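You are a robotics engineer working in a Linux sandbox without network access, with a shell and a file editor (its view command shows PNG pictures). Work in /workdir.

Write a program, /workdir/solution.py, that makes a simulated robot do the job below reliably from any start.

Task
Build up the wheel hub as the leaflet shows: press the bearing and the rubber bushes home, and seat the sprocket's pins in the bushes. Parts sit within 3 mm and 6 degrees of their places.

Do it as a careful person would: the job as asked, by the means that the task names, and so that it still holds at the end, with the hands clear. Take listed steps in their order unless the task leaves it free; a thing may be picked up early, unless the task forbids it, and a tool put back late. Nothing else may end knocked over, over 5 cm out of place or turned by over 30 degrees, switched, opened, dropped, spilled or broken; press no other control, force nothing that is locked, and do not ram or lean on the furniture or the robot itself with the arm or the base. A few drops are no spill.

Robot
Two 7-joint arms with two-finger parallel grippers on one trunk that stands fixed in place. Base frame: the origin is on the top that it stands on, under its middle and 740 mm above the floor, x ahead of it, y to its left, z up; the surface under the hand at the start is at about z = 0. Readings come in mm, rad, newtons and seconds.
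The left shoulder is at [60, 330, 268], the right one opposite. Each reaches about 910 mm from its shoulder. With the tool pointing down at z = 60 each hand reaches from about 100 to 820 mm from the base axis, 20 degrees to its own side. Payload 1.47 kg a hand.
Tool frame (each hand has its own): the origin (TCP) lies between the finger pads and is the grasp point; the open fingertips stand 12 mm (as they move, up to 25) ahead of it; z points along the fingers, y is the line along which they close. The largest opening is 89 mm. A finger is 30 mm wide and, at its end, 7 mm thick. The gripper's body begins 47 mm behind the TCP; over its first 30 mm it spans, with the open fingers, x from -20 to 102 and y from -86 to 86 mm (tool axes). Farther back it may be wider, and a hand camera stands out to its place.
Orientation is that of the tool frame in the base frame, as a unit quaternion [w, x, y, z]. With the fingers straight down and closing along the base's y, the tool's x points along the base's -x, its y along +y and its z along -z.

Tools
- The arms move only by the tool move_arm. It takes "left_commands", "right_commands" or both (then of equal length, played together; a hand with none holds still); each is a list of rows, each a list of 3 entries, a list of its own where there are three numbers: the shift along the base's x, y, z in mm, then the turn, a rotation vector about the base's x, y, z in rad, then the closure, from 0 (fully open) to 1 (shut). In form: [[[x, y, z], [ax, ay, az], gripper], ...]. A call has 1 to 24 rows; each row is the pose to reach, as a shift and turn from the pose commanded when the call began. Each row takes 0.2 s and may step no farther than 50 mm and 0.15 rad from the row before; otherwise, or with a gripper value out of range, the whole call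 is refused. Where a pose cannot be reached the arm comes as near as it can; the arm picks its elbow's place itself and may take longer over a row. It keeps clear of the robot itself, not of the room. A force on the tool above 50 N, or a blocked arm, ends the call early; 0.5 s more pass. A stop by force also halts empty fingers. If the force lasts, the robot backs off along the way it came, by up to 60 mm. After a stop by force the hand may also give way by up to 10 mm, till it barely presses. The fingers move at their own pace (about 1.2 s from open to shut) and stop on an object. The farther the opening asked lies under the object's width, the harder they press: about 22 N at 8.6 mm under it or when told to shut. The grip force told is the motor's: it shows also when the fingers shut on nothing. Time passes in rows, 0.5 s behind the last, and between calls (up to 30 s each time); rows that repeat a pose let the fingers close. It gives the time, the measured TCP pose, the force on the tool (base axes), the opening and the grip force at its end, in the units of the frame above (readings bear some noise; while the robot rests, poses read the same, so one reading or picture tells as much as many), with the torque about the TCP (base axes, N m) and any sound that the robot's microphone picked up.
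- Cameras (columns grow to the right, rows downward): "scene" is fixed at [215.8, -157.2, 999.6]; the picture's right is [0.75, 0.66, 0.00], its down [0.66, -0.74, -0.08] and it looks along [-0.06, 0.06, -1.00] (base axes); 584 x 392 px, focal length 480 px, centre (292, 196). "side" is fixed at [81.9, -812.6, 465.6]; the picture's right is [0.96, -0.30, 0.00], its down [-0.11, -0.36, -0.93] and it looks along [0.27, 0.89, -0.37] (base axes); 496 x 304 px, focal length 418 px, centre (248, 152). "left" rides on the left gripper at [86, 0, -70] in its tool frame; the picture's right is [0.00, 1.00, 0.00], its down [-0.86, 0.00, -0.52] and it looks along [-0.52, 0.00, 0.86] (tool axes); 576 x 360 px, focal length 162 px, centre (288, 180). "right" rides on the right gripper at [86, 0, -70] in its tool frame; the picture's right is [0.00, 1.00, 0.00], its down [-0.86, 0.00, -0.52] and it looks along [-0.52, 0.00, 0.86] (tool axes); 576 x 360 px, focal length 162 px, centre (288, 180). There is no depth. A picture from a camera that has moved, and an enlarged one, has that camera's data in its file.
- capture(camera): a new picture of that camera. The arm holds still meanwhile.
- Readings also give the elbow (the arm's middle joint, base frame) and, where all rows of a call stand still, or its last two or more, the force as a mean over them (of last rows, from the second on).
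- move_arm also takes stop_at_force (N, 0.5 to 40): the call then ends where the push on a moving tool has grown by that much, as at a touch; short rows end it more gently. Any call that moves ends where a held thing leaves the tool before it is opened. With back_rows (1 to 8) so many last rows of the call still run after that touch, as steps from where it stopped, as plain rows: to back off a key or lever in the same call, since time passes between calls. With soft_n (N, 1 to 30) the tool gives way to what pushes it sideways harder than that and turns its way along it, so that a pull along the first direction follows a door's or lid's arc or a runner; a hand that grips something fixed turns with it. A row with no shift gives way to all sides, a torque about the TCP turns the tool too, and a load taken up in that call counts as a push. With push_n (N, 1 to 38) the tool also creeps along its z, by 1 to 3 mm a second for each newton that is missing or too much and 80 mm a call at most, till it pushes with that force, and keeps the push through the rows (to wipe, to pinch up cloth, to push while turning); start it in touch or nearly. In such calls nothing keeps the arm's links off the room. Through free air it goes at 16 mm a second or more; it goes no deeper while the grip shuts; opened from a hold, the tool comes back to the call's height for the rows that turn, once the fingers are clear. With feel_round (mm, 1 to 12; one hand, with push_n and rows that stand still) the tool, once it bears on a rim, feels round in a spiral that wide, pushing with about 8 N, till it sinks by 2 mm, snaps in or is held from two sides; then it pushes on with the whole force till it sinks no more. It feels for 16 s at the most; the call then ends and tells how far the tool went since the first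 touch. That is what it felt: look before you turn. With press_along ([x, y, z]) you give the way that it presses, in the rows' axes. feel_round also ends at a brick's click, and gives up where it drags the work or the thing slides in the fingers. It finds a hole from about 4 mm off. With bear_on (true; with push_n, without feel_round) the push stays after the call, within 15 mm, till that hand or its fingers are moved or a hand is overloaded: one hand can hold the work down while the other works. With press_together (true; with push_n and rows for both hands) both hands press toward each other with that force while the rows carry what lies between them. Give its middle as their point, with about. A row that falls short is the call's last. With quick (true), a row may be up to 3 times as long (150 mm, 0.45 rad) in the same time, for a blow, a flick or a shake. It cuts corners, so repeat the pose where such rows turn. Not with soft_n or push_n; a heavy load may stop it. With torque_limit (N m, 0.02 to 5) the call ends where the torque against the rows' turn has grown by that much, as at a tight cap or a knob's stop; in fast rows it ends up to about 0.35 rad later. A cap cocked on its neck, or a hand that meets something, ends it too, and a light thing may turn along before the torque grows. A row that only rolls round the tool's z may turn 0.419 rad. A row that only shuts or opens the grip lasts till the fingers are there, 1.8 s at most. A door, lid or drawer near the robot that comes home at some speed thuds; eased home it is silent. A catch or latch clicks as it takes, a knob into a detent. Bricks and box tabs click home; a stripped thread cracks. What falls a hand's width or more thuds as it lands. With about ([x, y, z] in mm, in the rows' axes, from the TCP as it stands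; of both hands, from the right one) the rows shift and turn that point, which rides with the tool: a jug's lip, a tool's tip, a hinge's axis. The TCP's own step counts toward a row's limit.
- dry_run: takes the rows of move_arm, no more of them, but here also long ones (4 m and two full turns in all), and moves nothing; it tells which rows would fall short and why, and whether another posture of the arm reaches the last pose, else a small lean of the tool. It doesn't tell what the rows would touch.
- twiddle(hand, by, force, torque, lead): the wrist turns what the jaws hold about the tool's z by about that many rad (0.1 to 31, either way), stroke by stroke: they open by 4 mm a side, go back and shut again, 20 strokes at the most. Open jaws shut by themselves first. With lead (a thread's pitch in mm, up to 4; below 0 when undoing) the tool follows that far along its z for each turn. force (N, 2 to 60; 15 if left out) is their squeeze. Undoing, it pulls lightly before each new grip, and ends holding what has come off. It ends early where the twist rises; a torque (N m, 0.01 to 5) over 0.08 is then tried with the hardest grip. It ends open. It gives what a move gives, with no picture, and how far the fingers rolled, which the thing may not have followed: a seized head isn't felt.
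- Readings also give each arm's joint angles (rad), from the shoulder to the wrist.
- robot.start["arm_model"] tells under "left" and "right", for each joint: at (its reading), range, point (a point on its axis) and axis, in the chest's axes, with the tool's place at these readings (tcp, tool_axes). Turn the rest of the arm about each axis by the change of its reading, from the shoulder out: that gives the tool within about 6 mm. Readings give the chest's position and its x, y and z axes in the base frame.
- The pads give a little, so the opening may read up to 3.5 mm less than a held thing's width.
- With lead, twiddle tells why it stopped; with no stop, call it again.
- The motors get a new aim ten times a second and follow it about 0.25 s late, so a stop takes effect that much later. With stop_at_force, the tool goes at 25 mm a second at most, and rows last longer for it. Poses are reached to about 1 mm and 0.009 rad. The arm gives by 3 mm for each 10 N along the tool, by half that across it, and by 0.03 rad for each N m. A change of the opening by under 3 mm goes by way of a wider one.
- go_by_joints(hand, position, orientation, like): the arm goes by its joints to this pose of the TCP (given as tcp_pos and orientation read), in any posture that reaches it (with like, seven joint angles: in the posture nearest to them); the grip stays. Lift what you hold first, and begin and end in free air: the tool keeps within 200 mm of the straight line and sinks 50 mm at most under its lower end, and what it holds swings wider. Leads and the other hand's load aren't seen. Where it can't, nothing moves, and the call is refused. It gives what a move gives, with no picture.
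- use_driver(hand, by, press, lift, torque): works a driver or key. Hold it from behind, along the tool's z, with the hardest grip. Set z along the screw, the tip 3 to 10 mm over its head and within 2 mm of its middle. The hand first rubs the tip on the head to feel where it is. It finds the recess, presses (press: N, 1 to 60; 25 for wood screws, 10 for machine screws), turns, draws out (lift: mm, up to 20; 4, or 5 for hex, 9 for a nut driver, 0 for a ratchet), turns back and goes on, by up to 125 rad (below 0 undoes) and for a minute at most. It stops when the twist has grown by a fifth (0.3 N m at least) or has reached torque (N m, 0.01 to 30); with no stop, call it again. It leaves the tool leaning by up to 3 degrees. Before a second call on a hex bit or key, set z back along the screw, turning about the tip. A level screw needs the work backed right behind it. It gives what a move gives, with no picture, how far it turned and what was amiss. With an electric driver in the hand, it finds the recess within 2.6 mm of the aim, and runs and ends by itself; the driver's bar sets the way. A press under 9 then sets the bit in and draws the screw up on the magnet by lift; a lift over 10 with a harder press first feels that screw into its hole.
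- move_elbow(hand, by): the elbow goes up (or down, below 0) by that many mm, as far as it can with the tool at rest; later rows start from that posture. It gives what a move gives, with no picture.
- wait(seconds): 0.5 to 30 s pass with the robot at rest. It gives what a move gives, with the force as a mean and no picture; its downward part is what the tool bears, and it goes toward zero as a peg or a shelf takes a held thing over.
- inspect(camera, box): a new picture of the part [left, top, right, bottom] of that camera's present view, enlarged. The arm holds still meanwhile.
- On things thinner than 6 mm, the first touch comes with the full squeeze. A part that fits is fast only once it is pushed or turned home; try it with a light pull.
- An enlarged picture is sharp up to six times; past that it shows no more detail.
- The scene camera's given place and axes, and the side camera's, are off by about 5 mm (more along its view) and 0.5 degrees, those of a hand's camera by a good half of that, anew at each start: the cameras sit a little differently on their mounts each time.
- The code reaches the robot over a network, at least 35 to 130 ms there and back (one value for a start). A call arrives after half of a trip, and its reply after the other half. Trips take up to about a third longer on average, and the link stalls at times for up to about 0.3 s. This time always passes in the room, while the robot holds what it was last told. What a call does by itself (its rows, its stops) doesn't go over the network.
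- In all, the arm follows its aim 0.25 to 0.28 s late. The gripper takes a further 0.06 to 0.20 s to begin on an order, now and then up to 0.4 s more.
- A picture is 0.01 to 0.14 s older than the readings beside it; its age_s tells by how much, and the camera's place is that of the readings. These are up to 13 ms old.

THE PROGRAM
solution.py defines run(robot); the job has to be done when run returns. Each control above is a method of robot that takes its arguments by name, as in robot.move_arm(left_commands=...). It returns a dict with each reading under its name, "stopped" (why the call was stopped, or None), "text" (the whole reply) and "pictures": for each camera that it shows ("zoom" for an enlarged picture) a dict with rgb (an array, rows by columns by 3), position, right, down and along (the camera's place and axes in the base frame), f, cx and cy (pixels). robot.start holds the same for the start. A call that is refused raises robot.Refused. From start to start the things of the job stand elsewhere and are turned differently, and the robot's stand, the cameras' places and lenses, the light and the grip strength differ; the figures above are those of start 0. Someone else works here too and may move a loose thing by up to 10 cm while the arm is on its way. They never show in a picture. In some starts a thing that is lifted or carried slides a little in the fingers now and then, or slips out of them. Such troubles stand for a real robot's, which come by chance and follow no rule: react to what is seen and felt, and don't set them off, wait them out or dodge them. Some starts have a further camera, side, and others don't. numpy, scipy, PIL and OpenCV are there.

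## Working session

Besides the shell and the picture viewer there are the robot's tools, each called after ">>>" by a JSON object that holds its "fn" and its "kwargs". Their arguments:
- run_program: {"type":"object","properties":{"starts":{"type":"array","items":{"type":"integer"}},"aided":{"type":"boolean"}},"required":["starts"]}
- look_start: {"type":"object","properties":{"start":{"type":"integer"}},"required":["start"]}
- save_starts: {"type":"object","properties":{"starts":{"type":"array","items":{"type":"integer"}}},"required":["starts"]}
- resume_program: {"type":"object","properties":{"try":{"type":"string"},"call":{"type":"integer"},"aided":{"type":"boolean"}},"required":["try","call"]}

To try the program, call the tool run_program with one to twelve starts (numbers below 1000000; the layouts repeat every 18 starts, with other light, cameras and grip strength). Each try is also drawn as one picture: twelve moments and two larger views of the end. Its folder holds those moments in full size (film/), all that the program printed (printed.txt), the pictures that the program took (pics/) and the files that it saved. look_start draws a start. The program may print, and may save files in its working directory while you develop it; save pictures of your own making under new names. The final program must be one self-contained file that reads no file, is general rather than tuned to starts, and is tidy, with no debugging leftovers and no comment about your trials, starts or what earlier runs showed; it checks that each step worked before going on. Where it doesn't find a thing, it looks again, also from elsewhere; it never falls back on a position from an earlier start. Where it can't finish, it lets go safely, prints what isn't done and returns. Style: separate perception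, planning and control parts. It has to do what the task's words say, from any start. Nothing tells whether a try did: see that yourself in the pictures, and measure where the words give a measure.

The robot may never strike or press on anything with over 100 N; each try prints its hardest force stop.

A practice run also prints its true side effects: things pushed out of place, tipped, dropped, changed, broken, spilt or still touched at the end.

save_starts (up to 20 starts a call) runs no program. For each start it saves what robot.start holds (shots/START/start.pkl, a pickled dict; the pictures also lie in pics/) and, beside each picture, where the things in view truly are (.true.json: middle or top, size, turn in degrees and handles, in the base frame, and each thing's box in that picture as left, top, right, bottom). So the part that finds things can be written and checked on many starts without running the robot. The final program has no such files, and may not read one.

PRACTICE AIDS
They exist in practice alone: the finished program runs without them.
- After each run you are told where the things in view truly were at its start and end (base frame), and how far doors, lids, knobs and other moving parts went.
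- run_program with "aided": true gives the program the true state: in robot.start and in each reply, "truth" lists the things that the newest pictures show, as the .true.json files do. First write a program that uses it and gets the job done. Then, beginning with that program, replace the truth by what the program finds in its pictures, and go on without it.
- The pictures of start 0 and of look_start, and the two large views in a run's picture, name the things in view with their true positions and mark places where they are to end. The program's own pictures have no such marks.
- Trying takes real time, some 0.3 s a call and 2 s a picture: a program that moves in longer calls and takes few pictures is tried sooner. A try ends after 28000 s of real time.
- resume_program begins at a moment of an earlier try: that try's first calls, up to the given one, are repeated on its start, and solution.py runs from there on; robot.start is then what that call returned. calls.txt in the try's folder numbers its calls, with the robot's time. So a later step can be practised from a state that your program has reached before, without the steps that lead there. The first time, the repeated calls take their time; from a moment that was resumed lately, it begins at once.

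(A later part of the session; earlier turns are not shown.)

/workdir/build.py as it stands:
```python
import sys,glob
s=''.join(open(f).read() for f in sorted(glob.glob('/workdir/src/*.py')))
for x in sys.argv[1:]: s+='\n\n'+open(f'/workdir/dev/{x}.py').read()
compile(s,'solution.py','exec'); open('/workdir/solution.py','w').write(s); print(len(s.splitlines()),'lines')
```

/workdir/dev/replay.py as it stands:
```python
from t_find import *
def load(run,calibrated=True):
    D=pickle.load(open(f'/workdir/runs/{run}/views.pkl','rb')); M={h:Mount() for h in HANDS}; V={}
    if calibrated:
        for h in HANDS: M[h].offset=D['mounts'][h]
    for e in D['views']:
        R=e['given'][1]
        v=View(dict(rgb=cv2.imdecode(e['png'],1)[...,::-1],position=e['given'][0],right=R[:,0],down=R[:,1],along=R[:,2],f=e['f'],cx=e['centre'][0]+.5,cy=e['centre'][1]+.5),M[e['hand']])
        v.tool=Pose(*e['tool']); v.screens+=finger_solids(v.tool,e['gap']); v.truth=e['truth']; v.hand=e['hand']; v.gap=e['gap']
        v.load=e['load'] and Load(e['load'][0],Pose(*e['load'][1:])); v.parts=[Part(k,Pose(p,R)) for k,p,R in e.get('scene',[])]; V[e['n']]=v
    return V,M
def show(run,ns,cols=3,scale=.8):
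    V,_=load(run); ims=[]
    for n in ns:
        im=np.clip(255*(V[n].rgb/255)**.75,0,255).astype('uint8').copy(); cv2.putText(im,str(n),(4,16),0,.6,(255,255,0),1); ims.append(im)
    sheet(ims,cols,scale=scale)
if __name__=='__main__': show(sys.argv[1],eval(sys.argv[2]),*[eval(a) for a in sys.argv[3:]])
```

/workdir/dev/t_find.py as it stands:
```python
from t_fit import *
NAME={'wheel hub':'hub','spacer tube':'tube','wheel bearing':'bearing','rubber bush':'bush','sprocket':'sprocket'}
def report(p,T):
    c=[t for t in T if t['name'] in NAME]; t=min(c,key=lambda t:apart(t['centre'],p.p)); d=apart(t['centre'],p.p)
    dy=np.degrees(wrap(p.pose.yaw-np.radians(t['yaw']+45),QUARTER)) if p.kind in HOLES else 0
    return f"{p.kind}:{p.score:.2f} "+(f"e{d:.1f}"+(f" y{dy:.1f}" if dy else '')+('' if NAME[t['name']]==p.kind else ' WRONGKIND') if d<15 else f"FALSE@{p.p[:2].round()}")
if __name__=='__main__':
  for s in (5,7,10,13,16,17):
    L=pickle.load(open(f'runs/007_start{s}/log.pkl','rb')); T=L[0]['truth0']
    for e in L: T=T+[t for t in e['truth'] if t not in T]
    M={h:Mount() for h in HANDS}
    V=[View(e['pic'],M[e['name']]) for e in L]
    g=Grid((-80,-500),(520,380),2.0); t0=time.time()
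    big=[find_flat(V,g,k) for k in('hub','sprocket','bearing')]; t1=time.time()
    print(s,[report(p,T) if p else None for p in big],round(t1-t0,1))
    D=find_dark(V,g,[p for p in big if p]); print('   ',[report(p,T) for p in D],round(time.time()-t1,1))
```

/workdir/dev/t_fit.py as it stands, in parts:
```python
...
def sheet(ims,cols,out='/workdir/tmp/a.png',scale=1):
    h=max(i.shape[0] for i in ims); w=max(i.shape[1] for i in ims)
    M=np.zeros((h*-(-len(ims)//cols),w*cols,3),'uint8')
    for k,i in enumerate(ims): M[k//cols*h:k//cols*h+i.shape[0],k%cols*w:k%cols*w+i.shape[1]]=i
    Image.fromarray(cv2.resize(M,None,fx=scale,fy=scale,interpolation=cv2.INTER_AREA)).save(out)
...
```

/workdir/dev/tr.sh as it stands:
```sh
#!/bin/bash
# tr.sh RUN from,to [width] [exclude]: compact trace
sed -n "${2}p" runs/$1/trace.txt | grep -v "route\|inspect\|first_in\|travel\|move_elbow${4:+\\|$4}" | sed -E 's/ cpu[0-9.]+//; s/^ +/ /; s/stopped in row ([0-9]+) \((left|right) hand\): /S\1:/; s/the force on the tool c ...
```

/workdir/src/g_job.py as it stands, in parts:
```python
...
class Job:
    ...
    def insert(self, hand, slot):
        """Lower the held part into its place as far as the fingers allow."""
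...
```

```bash
cd /workdir && sed -n '228,243p' runs/016_start20/trace.txt | cut -c1-170 | grep "#"; dev/tr.sh 016_start20 '441,499' 200 ; echo; sed -n '770,795p' runs/016_start21/trace.txt | grep "#.*stop_at\|is_seated\|->" | sed -E 's/the force on the tool changed[^{]*to/ /' | cut -c1-130,300-420;  sed -n '345,364p' runs/016_start21/trace.txt | grep "#.*stop_at" | cut -c1-130,300-420
```

```text
      #112 t242.4 4  r [228.3 -55.3 108.6] F[ 0.5  0.6 -0.2] gap17.9 j7 1.0 el432,1.3 
      #113 t243.4 2  r [228.3 -55.2 108.6] F[-0.3  0.4 -1. ] gap17.9 j7 1.0 el432,1.3 
      #114 t244.3 2  r [228.3 -55.2 108.6] F[ 0.3 -0.1  0.2] gap17.9 j7 1.0 el432,1.3 
      #115 t245.3 2  r [228.  -54.4 108.7] F[0.3 0.3 0.1] gap17.9 j7 1.0 el434,1.3 
      #116 t248.7 15 {'stop_at_force': 3} r [227.8 -55.2  86.5] F[ 0.3  0.9 -0.2] gap17.9 j7 1.0 el428,1.4 stopped in row 14 (right hand): the force on the tool changed b
          #117 inspect right [185, 127, 391, 256]
      #118 t250.1 2  r [227.8 -55.2  86.5] F[-0.8 -0.2 -0.5] gap29.6 j7 1.0 el428,1.4 
      #119 t251.3 3  r [229.1 -55.1 127.3] F[-0.6 -1.1  1.1] gap29.6 j7 1.0 el433,1.2 
      #120 inspect right [241, 146, 337, 206]
 -> False 
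 find_strays tube
 -> [<tube [216.6 -18.6 59.4] lean34.3 s0.38 true[225, -53, 55] tilt167>, <tube [243.6 -90.1 62.5] lean29.0 s0.43 true[225, -53, 55] tilt167>, <tube [268.9 -40.7 55.2] lean23.6 s0.35 true[225, -53, 55
 pick <tube [226.5 -52.7 57.6] lean7.2 s0.62 true[225, -53, 55] tilt167> <tube [0. 0. 1.] lean0.0 s0.00 true[225, -53, 55] tilt167>
 -> Way(4.6 right Aim([226.5 -52.7 87.1] 30 0) 40) 
 #221 t519.2 6 r [225.6 -54. 137.1] F[-0.1 -0.5 0. ] gap39.6 
 confirm View <tube [226.5 -52.7 57.6] lean7.2 s0.62 true[225, -53, 55] tilt167>
 -> <tube [226.5 -50.9 57.6] lean7.2 s0.66 true[225, -53, 55] tilt167> 
 #223 t520.7 4 r [225.7 -50.4 122.5] F[-0.4 -0.5 -0.3] gap39.6 
 #224 t523.2 10 {'saf': 6} r [227.3 -51.2 86.9] F[-0.4 -0.1 0.9] gap39.6 
 #225 t524.4 3 r [226.6 -50.4 86.8] F[0.2 0.7 0.6] gap39.6 
 #226 t526.0 2 r [226.9 -50.9 86.8] F[ 2. -2.4 1.4] gap17.4 
 #227 t527.3 4 r [226.2 -51.3 136.8] F[ 0.2 -0.2 -0.1] gap16.7 
 hover right <tube [0. 0. 1.] lean0.0 s0.00 true[225, -53, 55] tilt167>
 -> Way(0.1 right Aim([228. -53.8 82.6] 30 2) 30) 
 #229 t529.2 5 r [228.3 -52.9 130.3] F[-0.1 -0.2 -0.5] gap16.7 
 see_hub right
 -> View <hub [227.1 -54.5 28. ] lean0.0 s0.97 true[227, -54, 28] tilt0 yaw20>
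 see_load right
 fit_in_hand View <tube [227.3 -53.4 101.1] lean7.0 s0.00 true[226, -55, 97] tilt175>
 -> <tube [230.5 -52.4 103.6] lean7.9 s0.67 true[226, -55, 97] tilt175> 
 -> None inhand [ 3. 0.8 26.6]
 -> True 
 insert right <tube [0. 0. 1.] lean0.0 s0.00 true[226, -55, 97] tilt175>
 #232 t531.1 5 r [224.7 -58.8 104.9] F[ 0.5 1. -0.6] gap16.7 
 #233 t533.0 13 {'saf': 3} r [224.3 -58.8 97.2] F[-0.3 0.1 0.5] gap16.7 S7:touch
 #234 t534.6 5 {'push_n': 3.5} r [224.5 -58.4 97.1] F[0.3 0.3 2.2] gap16.7 
 #235 t535.5 9 {'saf': 3} r [224.5 -58.6 97.1] F[0.6 0.2 0.8] gap16.7 S2:touch
 #236 t537.0 5 {'push_n': 3.5} r [224.2 -58.7 97. ] F[ 0.5 -0.2 2.5] gap16.7 
 #237 t538.0 9 {'saf': 3} r [224.4 -58.8 96.9] F[0.8 0.1 1.4] gap16.7 S2:touch
 #238 t539.5 5 {'push_n': 3.5} r [224.7 -58.6 96.8] F[-0.7 -1. 4.9] gap16.7 
 #239 t551.9 5 {'push_n': 4, 'feel_round': 3} r [226.2 -62.1 87.7] F[0.6 0.5 0.1] gap16.4 S5:it sank and bears again, or is held from two sides; the commanded pose is now the measured one the right to
 #240 t553.7 6 r [226.2 -62.1 128.1] F[ 0. -0.3 -0.8] gap16.4 
 !! Setback("the tube didn't go in")
 !! Setback("the tube didn't go in")
 !! Setback("the tube didn't go in")
do_step 0
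 bring tube 0
 hover right <tube [0. 0. 1.] lean0.0 s0.00 true[226, -55, 97] tilt175>
 -> Way(0.2 right Aim([226.3 -58.4 82.7] 90 -2) 30) 
 !! Setback('move_arm was refused: row 1 steps farther than a row can; nothing moved')
 !! Setback('move_arm was refused: row 1 steps farther than a row can; nothing moved')
 !! Setback('move_arm was refused: row 1 steps farther than a row can; nothing moved')
 !! Setback('move_arm was refused: row 1 steps farther than a row can; nothing moved')

      is_seated <bush [318.2 -55.5  51. ] lean0.0 yaw67.8 s0.00 true[319.0, -55.0, 59.0] tilt179>
        -> True  cpu0.1
      -> True  cpu0.1
      -> Way(0.4 left Aim([318.2 -55.5  86.5] 45 0) 0)  cpu0.1
    #346 t621.5 12 {'stop_at_force': 4} l [318.2 -55.9  86.4] F[0.1 0.4 1.7] gap0.0 j7 1.0 el391,1.6 stopped in row 11 (left hand)
    #347 t623.8 12 {'stop_at_force': 15} l [318.  -55.4  86.4] F[0.1 0.  0.9] gap0.0 j7 1.0 el394,1.6 stopped in row 9 (left hand)
      is_seated <bush [318.2 -55.5  51. ] lean0.0 yaw67.8 s0.00 true[319.0, -55.0, 59.0] tilt179>
        -> True  cpu0.1
      -> True  cpu0.1
    #160 t296.7 12 {'stop_at_force': 4} r [304.2 -90.6  80.8] F[ 0.  -0.3  0.4] gap0.0 j7 0.7 el410,1.4 stopped in row 12 (right h
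    #161 t298.8 12 {'stop_at_force': 15} r [304.5 -90.2  80.3] F[-0.2  0.1  0.5] gap0.0 j7 0.7 el412,1.4 stopped in row 8 (right h
```

```bash
cd /workdir && grep -c "snap" runs/016_start21/trace.txt; grep -n "snap" runs/016_start21/trace.txt | cut -c1-30 | tr '\n' ' '; for s in 19 21 23; do n=$(grep -n "TESTDROP sprocket" runs/016_start$s/trace.txt | cut -d: -f1); sed -n "$n,$((n+40))p" runs/016_start$s/trace.txt | grep "TESTDROP\|examine\|inspect\|-> \[\|is_seated" | head -8 | sed 's/^ *//' | cut -c1-260; done
```

```text
5
357:    #160 t296.7 12 {'stop_ 496:    #217 t408.1 13 {'stop_ 567:    #247 t446.1 13 {'stop_ 638:    #277 t485.9 12 {'stop_ 788:    #346 t621.5 12 {'stop_ TESTDROP sprocket [ 277.2 -112.3  111. ] hubdist 91
examine sprocket [ 278.1 -111.6  110. ]
#342 inspect right [131, 10, 446, 207]
#344 inspect right [135, 16, 438, 205]
#346 inspect right [131, 9, 446, 206]
-> [<sprocket [ 279.5 -123.4   82.5] lean29.3 yaw8.3 s0.09 true[275.0, -128.0, 37.0] tilt28 yaw28>, <sprocket [252.2 -35.5  81.7] lean30.9 yaw25.9 s0.11 true[275.0, -128.0, 37.0] tilt28 yaw28>, <sprocket [ 275.4 -127.9   38.1] lean28.3 yaw32.7 s0.82 true[275.0
#349 inspect right [194, 107, 383, 225]
TESTDROP sprocket [ 305.3 -133.6  111. ] hubdist 43
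examine sprocket [ 304.  -133.1  110.6]
#368 inspect right [128, 9, 444, 207]
#370 inspect right [135, 15, 438, 205]
#372 inspect right [137, 17, 438, 205]
is_seated <sprocket [303.4 -90.2  68. ] lean0.0 yaw67.8 s0.00 true[297.0, -159.0, 50.0] tilt52 yaw51>
-> [<sprocket [ 317.3 -125.9   92.7] lean35.0 yaw38.0 s0.09 true[297.0, -159.0, 50.0] tilt52 yaw51>, <sprocket [312.2 -91.5  89.4] lean8.5 yaw87.2 s0.12 true[297.0, -159.0, 50.0] tilt52 yaw51>, <sprocket [302.2 -76.8  85.5] lean46.1 yaw53.4 s0.12 true[297.0, -
#379 inspect left [136, 0, 440, 190]
TESTDROP sprocket [300.5  13.9 111. ] hubdist 20
examine sprocket [300.3  13.  110.3]
#897 inspect right [137, 18, 437, 205]
#899 inspect right [129, 9, 446, 206]
#901 inspect right [132, 10, 447, 207]
is_seated <sprocket [307.7  33.2  68. ] lean0.0 yaw70.1 s0.00 true[284.0, -31.0, 48.0] tilt51 yaw82>
-> [<sprocket [309.   18.8  90.9] lean12.8 yaw61.8 s0.08 true[284.0, -31.0, 48.0] tilt51 yaw82>, <sprocket [344.4  24.6  32.9] lean25.7 yaw28.5 s0.14 true[284.0, -31.0, 48.0] tilt51 yaw82>, <sprocket [183.8  43.3  85.3] lean43.9 yaw38.3 s0.24 true[284.0, -31.0
#908 inspect left [136, 0, 440, 190]
```

```bash
cd /workdir && python3 build.py > /dev/null && cat > /tmp/t4.py <<'EOF'
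import sys; sys.path.insert(0,'/workdir/dev')
from replay import *
ims=[]
for run,ns in (('016_start19',(342,344,346)),('016_start21',(368,370,372)),('016_start23',(897,899,901))):
    V,_=load(run); ims+=[np.clip(255*(V[n].rgb/255)**.75,0,255).astype('uint8') for n in ns]
    pickle.dump([V[n] for n in ns],open(f'/workdir/tmp/spr_{run}.pkl','wb')) if 0 else None
sheet(ims,3,scale=.72)
EOF
python3 /tmp/t4.py
```

```text
(no output)
```

View /workdir/tmp/a.png

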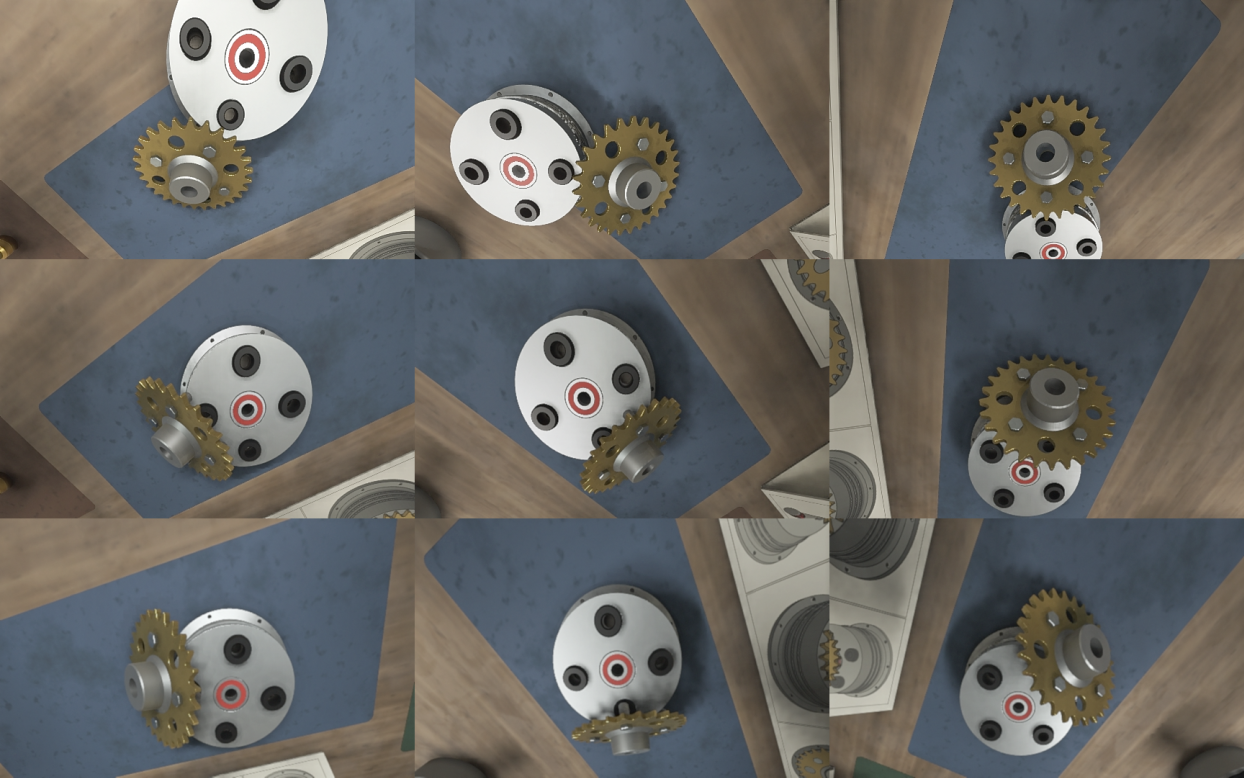

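```bash
cd /workdir; wc -l src/*.py; cat src/a_head.py src/b_view.py
```

```text
  263 src/a_head.py
  205 src/b_view.py
  168 src/c_fit.py
  243 src/d_find.py
  473 src/e_plan.py
  161 src/f_arms.py
  442 src/g_job.py
 1955 total
"""Build up the wheel hub: spacer tube, bearing, four rubber bushes, sprocket.

Perception  finds the parts and the obstacles in pictures of the hand cameras.
Planning    chooses the hand, the grasp and a path that is clear of the obstacles.
Control     moves the arms, by feel where they touch, and checks each step.

Lengths are in mm and angles in rad, in the base frame unless a name says otherwise.
"""
from copy import copy
from dataclasses import dataclass, replace
from functools import cached_property, lru_cache
from itertools import combinations, product

import cv2
import numpy as np
from scipy import ndimage
from scipy.optimize import least_squares
from scipy.spatial import cKDTree
from scipy.spatial.transform import Rotation

HANDS = ("left", "right")
OTHER = {"left": "right", "right": "left"}
UP = np.array([0.0, 0.0, 1.0])
QUARTER = np.pi / 2
TALLEST = 275.0         # nothing on the bench stands higher

# Outer radius, bore radius and height of each part.
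SIZE = {
    "hub": (55.9, 9.3, 56.0),
    "tube": (8.95, 6.25, 34.0),
    "bearing": (15.9, 5.95, 10.0),
    "bush": (10.95, 5.75, 22.0),
    "sprocket": (60.0, 8.35, 42.0),
}
HUB_TOP = 56.0
HUB_FLANGE = 66.0
SEAT_RADIUS = 16.15
POCKET_RADIUS = 11.27
PITCH = 38.0            # radius of the circle of the pockets, and of the sprocket's pins
SEAL_RADII = (8.62, 13.38)  # the bearing's red seal
FACE_RINGS = {"tube": (6.25,), "bearing": (5.9, *SEAL_RADII), "bush": (5.75, 9.85)}     # edges on an end face
CHAMFER = {"tube": (0.75, 1.5), "bearing": (0.6, 0.6), "bush": (1.15, 2.0)}      # across and along the axis
BOSS_RADIUS, BOSS_TOP_RADIUS = 20.0, 19.1
COLLAR_RADIUS = 25.6
HOLE_RADIUS, HOLE_PITCH = 7.4, 40.0     # the sprocket's holes, between its pins
TEETH = 28
TOOTH = ([0.0, 0.19, 0.31, 0.44, 0.56, 0.69, 0.81, 1.0],        # from a tip to a valley
         [60.0, 59.5, 58.2, 56.1, 54.6, 53.5, 52.9, 52.5])
PLATE_TOP, NUT_TOP = 20.0, 23.4     # above the ends of the sprocket's pins

# Height of the rim that a part has to pass, and of its foot once it is home.
RIM = {"tube": 46.0, "bearing": 56.0, "bush": 56.0, "sprocket": 62.0}
HOME = {"tube": 12.0, "bearing": 46.0, "bush": 40.0, "sprocket": 47.0}


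# ======================================================================================
# Geometry
# ======================================================================================

def wrap(angle, period=2 * np.pi):
    return (angle + period / 2) % period - period / 2


def unit(v):
    return v / np.maximum(np.linalg.norm(v, axis=-1, keepdims=True), 1e-9)


def turn(vector):
    return Rotation.from_rotvec(vector).as_matrix()


def rotvec(matrix):
    return Rotation.from_matrix(matrix).as_rotvec()


def heading(v):
    return float(np.arctan2(v[1], v[0]))


def ray(angle):
    """Level unit vector(s) with the given heading."""
    angle = np.asarray(angle, float)
    return np.stack([np.cos(angle), np.sin(angle), np.zeros_like(angle)], -1)


def at_height(p, z):
    return np.array([p[0], p[1], z], float)


def apart(a, b):
    """Level distance between two points."""
    return float(np.hypot(a[0] - b[0], a[1] - b[1]))


@dataclass(frozen=True)
class Pose:
    """A place and three axes (the columns of R)."""
    p: np.ndarray
    R: np.ndarray

    def __matmul__(self, other):
        return Pose(self.p + self.R @ other.p, self.R @ other.R)

    def inverse(self):
        return Pose(-self.R.T @ self.p, self.R.T)

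    def apply(self, points):
        return self.p + np.asarray(points) @ self.R.T

    def local(self, points):
        return (np.asarray(points) - self.p) @ self.R

    def shifted(self, by):
        return Pose(self.p + by, self.R)

    @property
    def yaw(self):
        return heading(self.R[:, 0])

    @property
    def lean(self):
        """Angle between the z axis and the vertical, either way up."""
        return float(np.arccos(min(1.0, abs(self.R[2, 2]))))


def upright(p, yaw=0.0):
    return Pose(np.array(p, float), turn(yaw * UP))


def leaning(p, direction, lean):
    return Pose(p, turn(direction * UP) @ turn([0.0, lean, 0.0]))


def tool_axes(yaw, tilt=0.0):
    """Fingers down, the camera's side toward yaw; a tilt over 0 lowers the camera."""
    return turn(yaw * UP) @ np.diag([1.0, -1.0, -1.0]) @ turn([0.0, -tilt, 0.0])


@dataclass(eq=False)
class Part:
    """A part, with its pose at the middle of its axis. The yaw of the hub points at
    a pocket, that of the sprocket at a pin."""
    kind: str
    pose: Pose
    score: float = 0.0

    @property
    def p(self):
        return self.pose.p

    @property
    def fallen(self):
        return self.pose.lean > 0.17

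    @property
    def half_height(self):
        radius, _, height = SIZE[self.kind]
        return height / 2 * np.cos(self.pose.lean) + (radius * np.sin(self.pose.lean) if self.fallen else 0)

    @property
    def top(self):
        return self.p[2] + self.half_height

    @property
    def foot(self):
        return self.p[2] - self.half_height


def standing(kind, p, yaw=0.0, floor=0.0, score=0.0):
    return Part(kind, upright(at_height(p, floor + SIZE[kind][2] / 2), yaw), score)


# ======================================================================================
# Solids: the parts, the hand and the robot's fixed pieces
# ======================================================================================

ORIGIN = upright([0.0, 0.0, 0.0])


def signed_distance(excess):
    return np.linalg.norm(np.maximum(excess, 0), axis=-1) + np.minimum(excess.max(-1), 0)


@dataclass(frozen=True)
class Box:
    pose: Pose
    low: tuple
    high: tuple

    def distance(self, points):
        v = self.pose.local(points)
        return signed_distance(np.maximum(self.low - v, v - self.high))

    def surface(self, step):
        ticks = [np.linspace(a, b, int(np.ceil((b - a) / step)) + 1) for a, b in zip(self.low, self.high)]
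        v = np.stack(np.meshgrid(*ticks), -1).reshape(-1, 3)
        return self.pose.apply(v[((v == self.low) | (v == self.high)).any(1)])


@dataclass(frozen=True)
class Cylinder:
    pose: Pose
    radius: float
    low: float
    high: float

    def distance(self, points):
        v = self.pose.local(points)
        axial = np.maximum(self.low - v[..., 2], v[..., 2] - self.high)
        return signed_distance(np.stack([np.hypot(v[..., 0], v[..., 1]) - self.radius, axial], -1))

    def surface(self, step):
        around = ray(np.linspace(0, 2 * np.pi, int(2 * np.pi * self.radius / step) + 4, endpoint=False))
        levels = np.linspace(self.low, self.high, int(np.ceil((self.high - self.low) / step)) + 1)
        return self.pose.apply((self.radius * around[:, None] + levels[:, None] * UP).reshape(-1, 3))


def part_solids(part):
    radius, _, height = SIZE[part.kind]
    foot, top = -height / 2, height / 2
    if part.kind == "sprocket":
        plate = foot + PLATE_TOP
        return [Cylinder(part.pose, BOSS_TOP_RADIUS, plate, top),
                Cylinder(part.pose, radius, plate - 5, plate),
                Cylinder(part.pose, PITCH + 6, foot, plate - 5)]
    solids = [Cylinder(part.pose, radius, foot, top)]
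    if part.kind == "hub":
        solids.append(Cylinder(part.pose, HUB_FLANGE, foot, foot + 10))
    return solids


def fingertip(gap):
    """How far the fingertips stand ahead of the TCP at this opening."""
    return float(np.interp(gap, [0, 32, 45, 65, 89], [24.5, 24.8, 23.5, 19.5, 12.0]))


def finger_solids(tool, gap):
    tip, inner = fingertip(gap), gap / 2
    steps = [(7, tip - 12, tip, 15), (13, tip - 38, tip - 12, 15), (22, -45, tip - 38, 12)]
    return [Box(tool, (-half, min(s * inner, s * (inner + thick)), back), (half, max(s * inner, s * (inner + thick)), front))
            for s in (-1, 1) for thick, back, front, half in steps]


def hand_solids(tool, gap):
    links, knuckles = gap / 2 + 36, float(np.interp(gap, [0, 36, 55, 89], [60, 70, 77, 86]))
    return finger_solids(tool, gap) + [
        Box(tool, (-9, -links, -45), (9, links, -30)),
        Box(tool, (-9, -knuckles, -75), (9, knuckles, -45)),
        Box(tool, (-26, -54, -85), (32, 54, -45)),
        Box(tool, (-58, -54, -185), (40, 56, -85)),
        Box(tool, (40, -15, -128), (80, 15, -90)),
        Box(tool, (76, -15, -102), (114, 15, -65)),
        Cylinder(tool, 62, -310, -185),
    ]


WRIST_BACK, WRIST_OFFSET = 247.0, 76.0      # the wrist's joint, behind the TCP and off the tool's axis
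CAMERA = np.array([86.0, 0.0, -70.0])       # in the tool's frame
POST = [Cylinder(ORIGIN, 50, 0, 40), Cylinder(ORIGIN, 31, 40, 88), Box(ORIGIN, (-105, -26, 88), (70, 26, 106)),
        Cylinder(Pose(np.array([-5.0, 0.0, 106.0]), turn([0.0, -0.226, 0.0])), 20, 0, 600)]
SHOULDER = {"left": np.array([60.0, 330.0, 268.0]), "right": np.array([60.0, -330.0, 268.0])}
ARM_BASES = [Cylinder(upright(at_height(p, 0)), radius, 0, top)
             for p in SHOULDER.values() for radius, top in ((64, 12), (54, 330))]


# ======================================================================================
# Perception: pictures
# ======================================================================================

class Mount:
    """How a camera really sits, as a shift and a turn in its own axes."""

    def __init__(self):
        self.offset = np.zeros(6)
        self.measured = False


class View:
    """A picture with its camera, and the robot's solids that hide a part of it.
    The camera's pose follows the mount's calibration."""

    def __init__(self, picture, mount):
        self.rgb = np.asarray(picture["rgb"], np.float32)
        axes = np.array([picture["right"], picture["down"], picture["along"]], float).T
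        self.given = Pose(np.array(picture["position"], float), Rotation.from_matrix(axes).as_matrix())
        self.f = float(picture["f"])
        self.centre = np.array([picture["cx"], picture["cy"]], float) - 0.5
        self.size = self.rgb.shape[1], self.rgb.shape[0]
        self.mount = mount
        self.screens = list(POST)

    @property
    def camera(self):
        return self.given @ Pose(self.mount.offset[:3], turn(self.mount.offset[3:]))

    @cached_property
    def tone(self):
        """Log brightness, in which an edge is as strong in shadow as in light."""
        return np.log(self.rgb + 20)

    @cached_property
    def edges(self):
        return edge_field(self.tone)

    def project(self, points):
        v = self.camera.local(points)
        return self.centre + self.f * v[..., :2] / np.maximum(v[..., 2:], 1e-3)

    def pixels_per_mm(self, point):
        return self.f / max(self.camera.local(point)[2], 20.0)

    def sees(self, uv, margin=2):
        width, height = self.size
        return ((uv[..., 0] > margin) & (uv[..., 0] < width - 1 - margin)
                & (uv[..., 1] > margin) & (uv[..., 1] < height - 1 - margin))

    def hidden(self, points, solids, margin):
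        """Which points lie behind one of the solids, grown by the margin."""
        eye = self.camera.p
        hidden = np.zeros(len(points), bool)
        toward = unit(eye - points)
        for solid in solids:
            near, far = np.zeros(len(points)), np.linalg.norm(eye - points, axis=1)
            for _ in range(22):     # the distance to a convex solid has one minimum along a ray
                probes = np.stack([(near + far) / 2 - 0.02, (near + far) / 2 + 0.02])
                before, after = solid.distance(points + probes[..., None] * toward)
                near, far = np.where(after < before, probes[0], near), np.where(after < before, far, probes[1])
                if (far - near).max() < 1.0:
                    break
            hidden |= np.minimum(before, after) < margin
        return hidden

    def behind(self, solids):
        """The same picture, with more things known to hide a part of it."""
        view = copy(self)
        view.screens = self.screens + solids
        return view

    def plane(self, z):
        """Homography from (x, y) at height z to pixels."""
        camera = self.camera
        lens = np.array([[self.f, 0, self.centre[0]], [0, self.f, self.centre[1]], [0, 0, 1]])
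        return lens @ camera.R.T @ np.array([[1, 0, -camera.p[0]], [0, 1, -camera.p[1]], [0, 0, z - camera.p[2]]])

    def from_above(self, grid, z):
        """The tone as a map of the plane at height z."""
        shrink = grid.cell * self.f / max(self.camera.p[2] - z, 20.0)
        image = cv2.GaussianBlur(self.tone, (0, 0), 0.35 * shrink) if shrink > 1.5 else self.tone
        return cv2.warpPerspective(image, self.plane(z) @ grid.to_world, grid.shape[::-1],
                                   flags=cv2.INTER_LINEAR | cv2.WARP_INVERSE_MAP, borderMode=cv2.BORDER_REPLICATE)

    def covers(self, grid, z):
        """Which cells at height z the picture shows."""
        points = grid.points(z)[::6, ::6]
        flat = points.reshape(-1, 3)
        shown = self.sees(self.project(flat)) & (self.camera.local(flat)[:, 2] > 1)
        shown[shown] = ~self.hidden(flat[shown], self.screens, 1.0) if shown.any() else False
        coarse = shown.reshape(points.shape[:2])
        rows, columns = (np.minimum((np.arange(n) + 3) // 6, m - 1) for n, m in zip(grid.shape, coarse.shape))
        return coarse[np.ix_(rows, columns)]


class HandView(View):
    """A picture of a hand's camera, placed by the tool's reading, with the fingers that it shows."""

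    def __init__(self, picture, mount, tool, camera_in_tool, gap):
        super().__init__(picture, mount)
        self.tool, self.given = tool, tool @ camera_in_tool
        self.screens += finger_solids(tool, gap)


class Grid:
    """Cells over a rectangle of the table: rows go along y, columns along x."""

    def __init__(self, low, high, cell):
        self.low, self.cell = np.array(low[:2], float), cell
        self.shape = tuple(int((high[k] - low[k]) / cell) + 1 for k in (1, 0))
        self.to_world = np.array([[cell, 0, low[0]], [0, cell, low[1]], [0, 0, 1]], float)

    def points(self, z=0.0):
        rows, columns = np.indices(self.shape)
        return np.stack([self.low[0] + self.cell * columns, self.low[1] + self.cell * rows,
                         np.full(self.shape, float(z))], -1)

    def peaks(self, scores, least, spacing, most):
        """The best local maxima of a map, as (place, row, column)."""
        width = 2 * int(spacing / self.cell) + 1
        rows, columns = np.nonzero((scores >= ndimage.maximum_filter(scores, width)) & (scores > least))
        order = np.argsort(-scores[rows, columns])[:most]
        return [(np.array([*(self.low + self.cell * np.array([c, r])), 0.0]), r, c)
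                for r, c in zip(rows[order], columns[order])]


def sample(image, uv):
    """Values of an image at the pixel places uv, of any shape."""
    flat = uv.reshape(-1, 2).astype(np.float32)
    padded = np.resize(flat, (-(-len(flat) // 1024), 1024, 2))
    values = cv2.remap(image, padded, None, cv2.INTER_LINEAR, borderMode=cv2.BORDER_REPLICATE)
    return values.reshape(-1, *image.shape[2:])[:len(flat)].reshape(*uv.shape[:-1], *image.shape[2:])


def channel_sum(image):
    return cv2.transform(image, np.ones((1, 3), np.float32))


def edge_field(tone):
    """Cosine and sine of twice the direction across the edges; near 0 where there is no edge."""
    smooth = cv2.GaussianBlur(tone, (0, 0), 0.8)
    gx, gy = (cv2.Sobel(smooth, -1, dx, 1 - dx, scale=0.125) for dx in (1, 0))
    xx, yy, xy = channel_sum(gx * gx), channel_sum(gy * gy), channel_sum(gx * gy)
    floor = np.clip(12 * np.median(xx + yy), 0.02 ** 2, 0.06 ** 2)
    return np.dstack([xx - yy, 2 * xy]) / (xx + yy + floor)[..., None]


def raised_points(reference, partners):
    """Stereo by a sweep of level planes: the points that stand above the table,
    in the frame of the reference camera."""
    def blur(a):
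        return cv2.boxFilter(a, -1, (5, 5))

    def detail(image):
        mean = blur(image)
        return mean, np.maximum(blur(channel_sum(image * image)) - channel_sum(mean * mean), 0)

    camera = reference.camera
    heights = camera.p[2] - 1 / np.linspace(1 / (camera.p[2] + 10), 1 / (camera.p[2] - TALLEST), 110)
    base = cv2.GaussianBlur(reference.rgb, (0, 0), 0.7)
    others = [cv2.GaussianBlur(view.rgb, (0, 0), 0.7) for view in partners]
    base_mean, base_variance = detail(base)
    agreement = np.zeros((len(heights), *base_variance.shape), np.float32)
    for level, z in enumerate(heights):
        for view, image in zip(partners, others):
            warp = view.plane(z) @ np.linalg.inv(reference.plane(z))
            moved = cv2.warpPerspective(image, warp, reference.size, flags=cv2.INTER_LINEAR | cv2.WARP_INVERSE_MAP)
            mean, variance = detail(moved)
            shared = blur(channel_sum(base * moved)) - channel_sum(base_mean * mean)
            colour = channel_sum(cv2.absdiff(base_mean, mean)) / (channel_sum(base_mean + mean) + 60)
            agreement[level] += (2 * shared / (base_variance + variance + 12) - colour) / len(partners)
    best = agreement.argmax(0)
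    score = agreement.max(0)
    on_table = agreement[heights < 9].max(0)
    for near in range(-3, 4):
        np.put_along_axis(agreement, np.clip(best + near, 0, len(heights) - 1)[None], -1, 0)
    sure = (score > 0.6) & (score > on_table + 0.15) & (score > agreement.max(0) + 0.08) & (heights[best] > 14)
    levels = np.where(sure, best, -100).astype(np.int16)
    cv2.filterSpeckles(levels, -100, 25, 2)
    rows, columns = np.nonzero(levels >= 0)
    rays = np.c_[(np.c_[columns, rows] - reference.centre) / reference.f, np.ones(len(rows))]
    return rays * ((heights[levels[rows, columns]] - camera.p[2]) / (rays @ camera.R[2]))[:, None]


def unseen_space(clouds, grid):
    """Points that fill what the nearest picture doesn't show to be free: the space
    beyond its edges and behind the tall things in it. clouds: (view, its raised points)."""
    levels = np.arange(0, TALLEST, grid.cell)
    tops, nearest = np.full(grid.shape, TALLEST), np.full(grid.shape, np.inf)
    for view, points in clouds:
        surface = np.zeros(view.size[::-1], np.float32)
        columns, rows = np.clip(view.project(points).round().astype(int), 0, np.array(view.size) - 1).T
        surface[rows, columns] = points[:, 2]
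        surface = cv2.dilate(surface, np.ones((25, 25), np.uint8))
        lowest_free = np.full(grid.shape, TALLEST)
        for z in levels[::-1]:
            uv = view.project(grid.points(z))
            lowest_free[view.sees(uv) & (sample(surface, uv) < z + 25)] = z
        distance = np.where(view.sees(uv), np.linalg.norm(grid.points() - view.camera.p, axis=-1), np.inf)
        tops, nearest = np.where(distance < nearest, lowest_free, tops), np.minimum(distance, nearest)
    return np.concatenate([grid.points(z)[tops >= max(z, 100)] for z in levels])
```

```bash
cd /workdir; cat src/c_fit.py
```

```text
# ======================================================================================
# Perception: fitting a part's outline to pictures
# ======================================================================================

def arc(radius, z, centre=(0, 0), start=0.0, end=2 * np.pi):
    """Points along an arc, with their tangents."""
    count = int(np.clip((end - start) * radius / 1.8, 3, 96))
    angles = start + (end - start) * (np.arange(count) + 0.5) / count
    return at_height(centre, z) + radius * ray(angles), ray(angles + QUARTER)


def teeth(z):
    def edge(angles):
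        phase = np.abs(wrap(angles * TEETH)) / np.pi
        return z * UP + np.interp(phase, *TOOTH)[:, None] * ray(angles)

    angles = 2 * np.pi / TEETH * (np.arange(TEETH)[:, None] + [-0.24, -0.17, 0.17, 0.24, 0.5]).ravel()
    return edge(angles), unit(edge(angles + 0.004) - edge(angles - 0.004))


def sleeve_lines(kind, eye):
    """The silhouette of a chamfered sleeve and the rings on the end that faces the eye, in its own frame."""
    radius, _, height = SIZE[kind]
    inward, length = CHAMFER[kind]
    end = np.copysign(height / 2, eye[2])
    shoulder = end - np.copysign(length, end)
    facing, distance = heading(eye), max(np.hypot(eye[0], eye[1]), 1.0)
    rise = (abs(eye[2]) - height / 2) / distance
    wall = np.arccos(min(1.0, radius / distance))       # the wall is seen this far round, the chamfers so much more or less
    upper, lower = (np.arccos(np.clip(radius / distance + sign * rise * inward / length, -1, 1)) for sign in (-1, 1))
    arcs = [(radius, shoulder, wall, upper), (radius, -shoulder, lower, wall), (radius - inward, -end, 0.0, lower)]
    lines = []
    if rise > 0.25:
        lines += [arc(r, end) for r in FACE_RINGS[kind]]
    if rise <= 0.25 or max(FACE_RINGS[kind]) < radius - inward - 0.5:
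        arcs.append((radius - inward, end, upper, np.pi))
    for side in (-1, 1):
        lines += [arc(r, z, start=facing + min(side * a, side * b), end=facing + max(side * a, side * b))
                  for r, z, a, b in arcs if b - a > 0.25]
        if wall > 0.3:
            along = np.linspace(-shoulder, shoulder, int(height / 2.5))[:, None] * UP
            lines.append((radius * ray(facing + side * wall) + along, np.tile(UP, (len(along), 1))))
    return lines


def outline(part, eye):
    """The edges that a part turns toward the eye, as points and tangents in the base frame."""
    radius, bore, height = SIZE[part.kind]
    top = height / 2
    if part.kind == "hub":
        lines = [arc(radius, top), arc(SEAT_RADIUS, top)]
        lines += [arc(POCKET_RADIUS, top, PITCH * ray(k * QUARTER)) for k in range(4)]
    elif part.kind == "sprocket":
        plate = PLATE_TOP - top
        lines = [teeth(plate), arc(BOSS_TOP_RADIUS, top), arc(bore, top), arc(COLLAR_RADIUS, plate)]
        lines += [arc(HOLE_RADIUS, plate, HOLE_PITCH * ray((k + 0.5) * QUARTER)) for k in range(4)]
    else:
        lines = sleeve_lines(part.kind, part.pose.local(eye))
    points, tangents = (np.concatenate(column) for column in zip(*lines))
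    return part.pose.apply(points), tangents @ part.pose.R.T


def visible_outline(view, parts, others=()):
    """The outline of a group of parts, without what they or anything else hide."""
    points, tangents = [], []
    for part in parts:
        p, t = outline(part, view.camera.p)
        own = part_solids(part)[:1] if part.kind == "sprocket" else []
        fellows = [solid for other in parts if other is not part for solid in part_solids(other)]
        around = [solid for other in others for solid in part_solids(other)]
        keep = view.sees(view.project(p), 3)
        if keep.any():
            keep[keep] = ~(view.hidden(p[keep], own + fellows, -0.4) | view.hidden(p[keep], view.screens + around, 1.2))
        points.append(p[keep])
        tangents.append(t[keep])
    return np.concatenate(points), np.concatenate(tangents)


def across(view, points, tangents):
    """Pixel places of outline points, and the picture's direction across the outline."""
    uv = view.project(points)
    along = unit(view.project(points + 0.1 * tangents) - uv)
    return uv, along[..., ::-1] * [1, -1]


def edge_match(view, uv, normals):
    """From 1 where the picture has an edge that runs as expected to 0 or less where not."""
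    field = sample(view.edges, uv)
    nx, ny = normals[..., 0], normals[..., 1]
    return (field[..., 0] * (nx * nx - ny * ny) + field[..., 1] * 2 * nx * ny) * view.sees(uv)


def nearest_edges(view, uv, normals, reach):
    """Along each normal, the clearest edge within reach: its pixel place and its weight."""
    steps = np.arange(-reach - 2.0, reach + 2.01, 0.5)
    profile = sample(view.tone, uv[:, None] + steps[:, None] * normals[:, None])
    slope = np.linalg.norm(ndimage.gaussian_filter1d(profile, 1.6, axis=1, order=1), axis=-1)
    crest = (slope[:, 1:-1] >= slope[:, :-2]) & (slope[:, 1:-1] > slope[:, 2:]) & (np.abs(steps[1:-1]) <= reach)
    merit = crest * np.sqrt(slope[:, 1:-1]) * np.exp(-0.7 * (steps[1:-1] / reach) ** 2)
    rows, k = np.arange(len(uv)), merit.argmax(1) + 1
    close = steps[k, None] + np.arange(-2.5, 2.6, 0.5)
    rise = (np.diff(sample(view.rgb, uv[:, None] + close[..., None] * normals[:, None]), axis=1) ** 2).sum(-1) + 1e-6
    found = uv + ((rise * (close[:, 1:] - 0.25)).sum(1) / rise.sum(1))[:, None] * normals
    return found, np.clip(edge_match(view, found, normals), 0, 1) * crest[rows, k - 1]


ON_TABLE = (30, 30, 0, 0, 0, 0.3)       # how far a fit may shift and turn a part; 0: not at all
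MOUNT_PLAY = (2.0, 2.0, 4.0, 0.004, 0.004)


def carried(parts, motion):
    return [replace(part, pose=motion @ part.pose) for part in parts]


def slide_onto(views, parts, span, axes=np.eye(3)[:2], others=()):
    """The group shifted, by up to span along two axes, to where it matches the edges best."""
    ticks = np.linspace(-span, span, 2 * int(np.clip(span / 0.7, 4, 20)) + 1)
    shifts = np.stack(np.meshgrid(ticks, ticks), -1).reshape(-1, 2) @ axes
    total = -0.5 * (np.linalg.norm(shifts, axis=1) / span) ** 2
    for view in views:
        points, tangents = visible_outline(view, parts, others)
        if len(points):
            total += edge_match(view, view.project(points + shifts[:, None]), across(view, points, tangents)[1]).sum(1)
    return carried(parts, upright(shifts[total.argmax()]))


def fit(views, parts, play=ON_TABLE, axes=np.eye(3), others=(), mount=None, reaches=(2.5, 1.2, 0.7)):
    """Move a rigid group of parts onto the edges in the pictures, and with it the given
    mount. The first part of the group comes back with the share of its outline that was found."""
    free = np.flatnonzero(play)
    spread = np.r_[np.array(play, float)[free], MOUNT_PLAY if mount else []]
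    pivot = parts[0].p
    level_axes = views[0].given.R[:2]       # a camera's turn about the vertical can't be told from the part's

    def motion(x):
        values, six = x * spread, np.zeros(6)
        six[free] = values[:len(free)]
        if mount:
            mount.offset = np.r_[values[-5:-2], values[-2:] @ level_axes]
        rotation = turn(axes @ six[3:])
        return Pose(pivot + axes @ six[:3] - rotation @ pivot, rotation)

    x = np.zeros(len(spread))
    now = motion(x)
    outlines = [(view, *visible_outline(view, parts, others)) for view in views]
    outlines = [entry for entry in outlines if len(entry[1]) > 10]
    if not outlines:
        return replace(parts[0], score=0.0)
    for reach in reaches:
        matches = []
        for view, points, tangents in outlines:
            uv, normals = across(view, now.apply(points), tangents @ now.R.T)
            pixels = max(reach * view.pixels_per_mm(pivot), 1.5)
            found, weight = nearest_edges(view, uv, normals, pixels)
            matches.append((view, points, normals, found, weight * 3 / pixels))

        def misfit(x):
            now = motion(x)
            off = np.concatenate([weight * ((view.project(now.apply(points)) - found) * normals).sum(1)
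                                  for view, points, normals, found, weight in matches])
            return np.r_[np.sign(off) * np.sqrt(np.log1p(off ** 2)), x]

        x = least_squares(misfit, x, max_nfev=12).x
        now = motion(x)
    match = [edge_match(view, *across(view, now.apply(points), tangents @ now.R.T)) for view, points, tangents in outlines]
    return replace(carried(parts, now)[0], score=float(np.concatenate(match).mean()))
```

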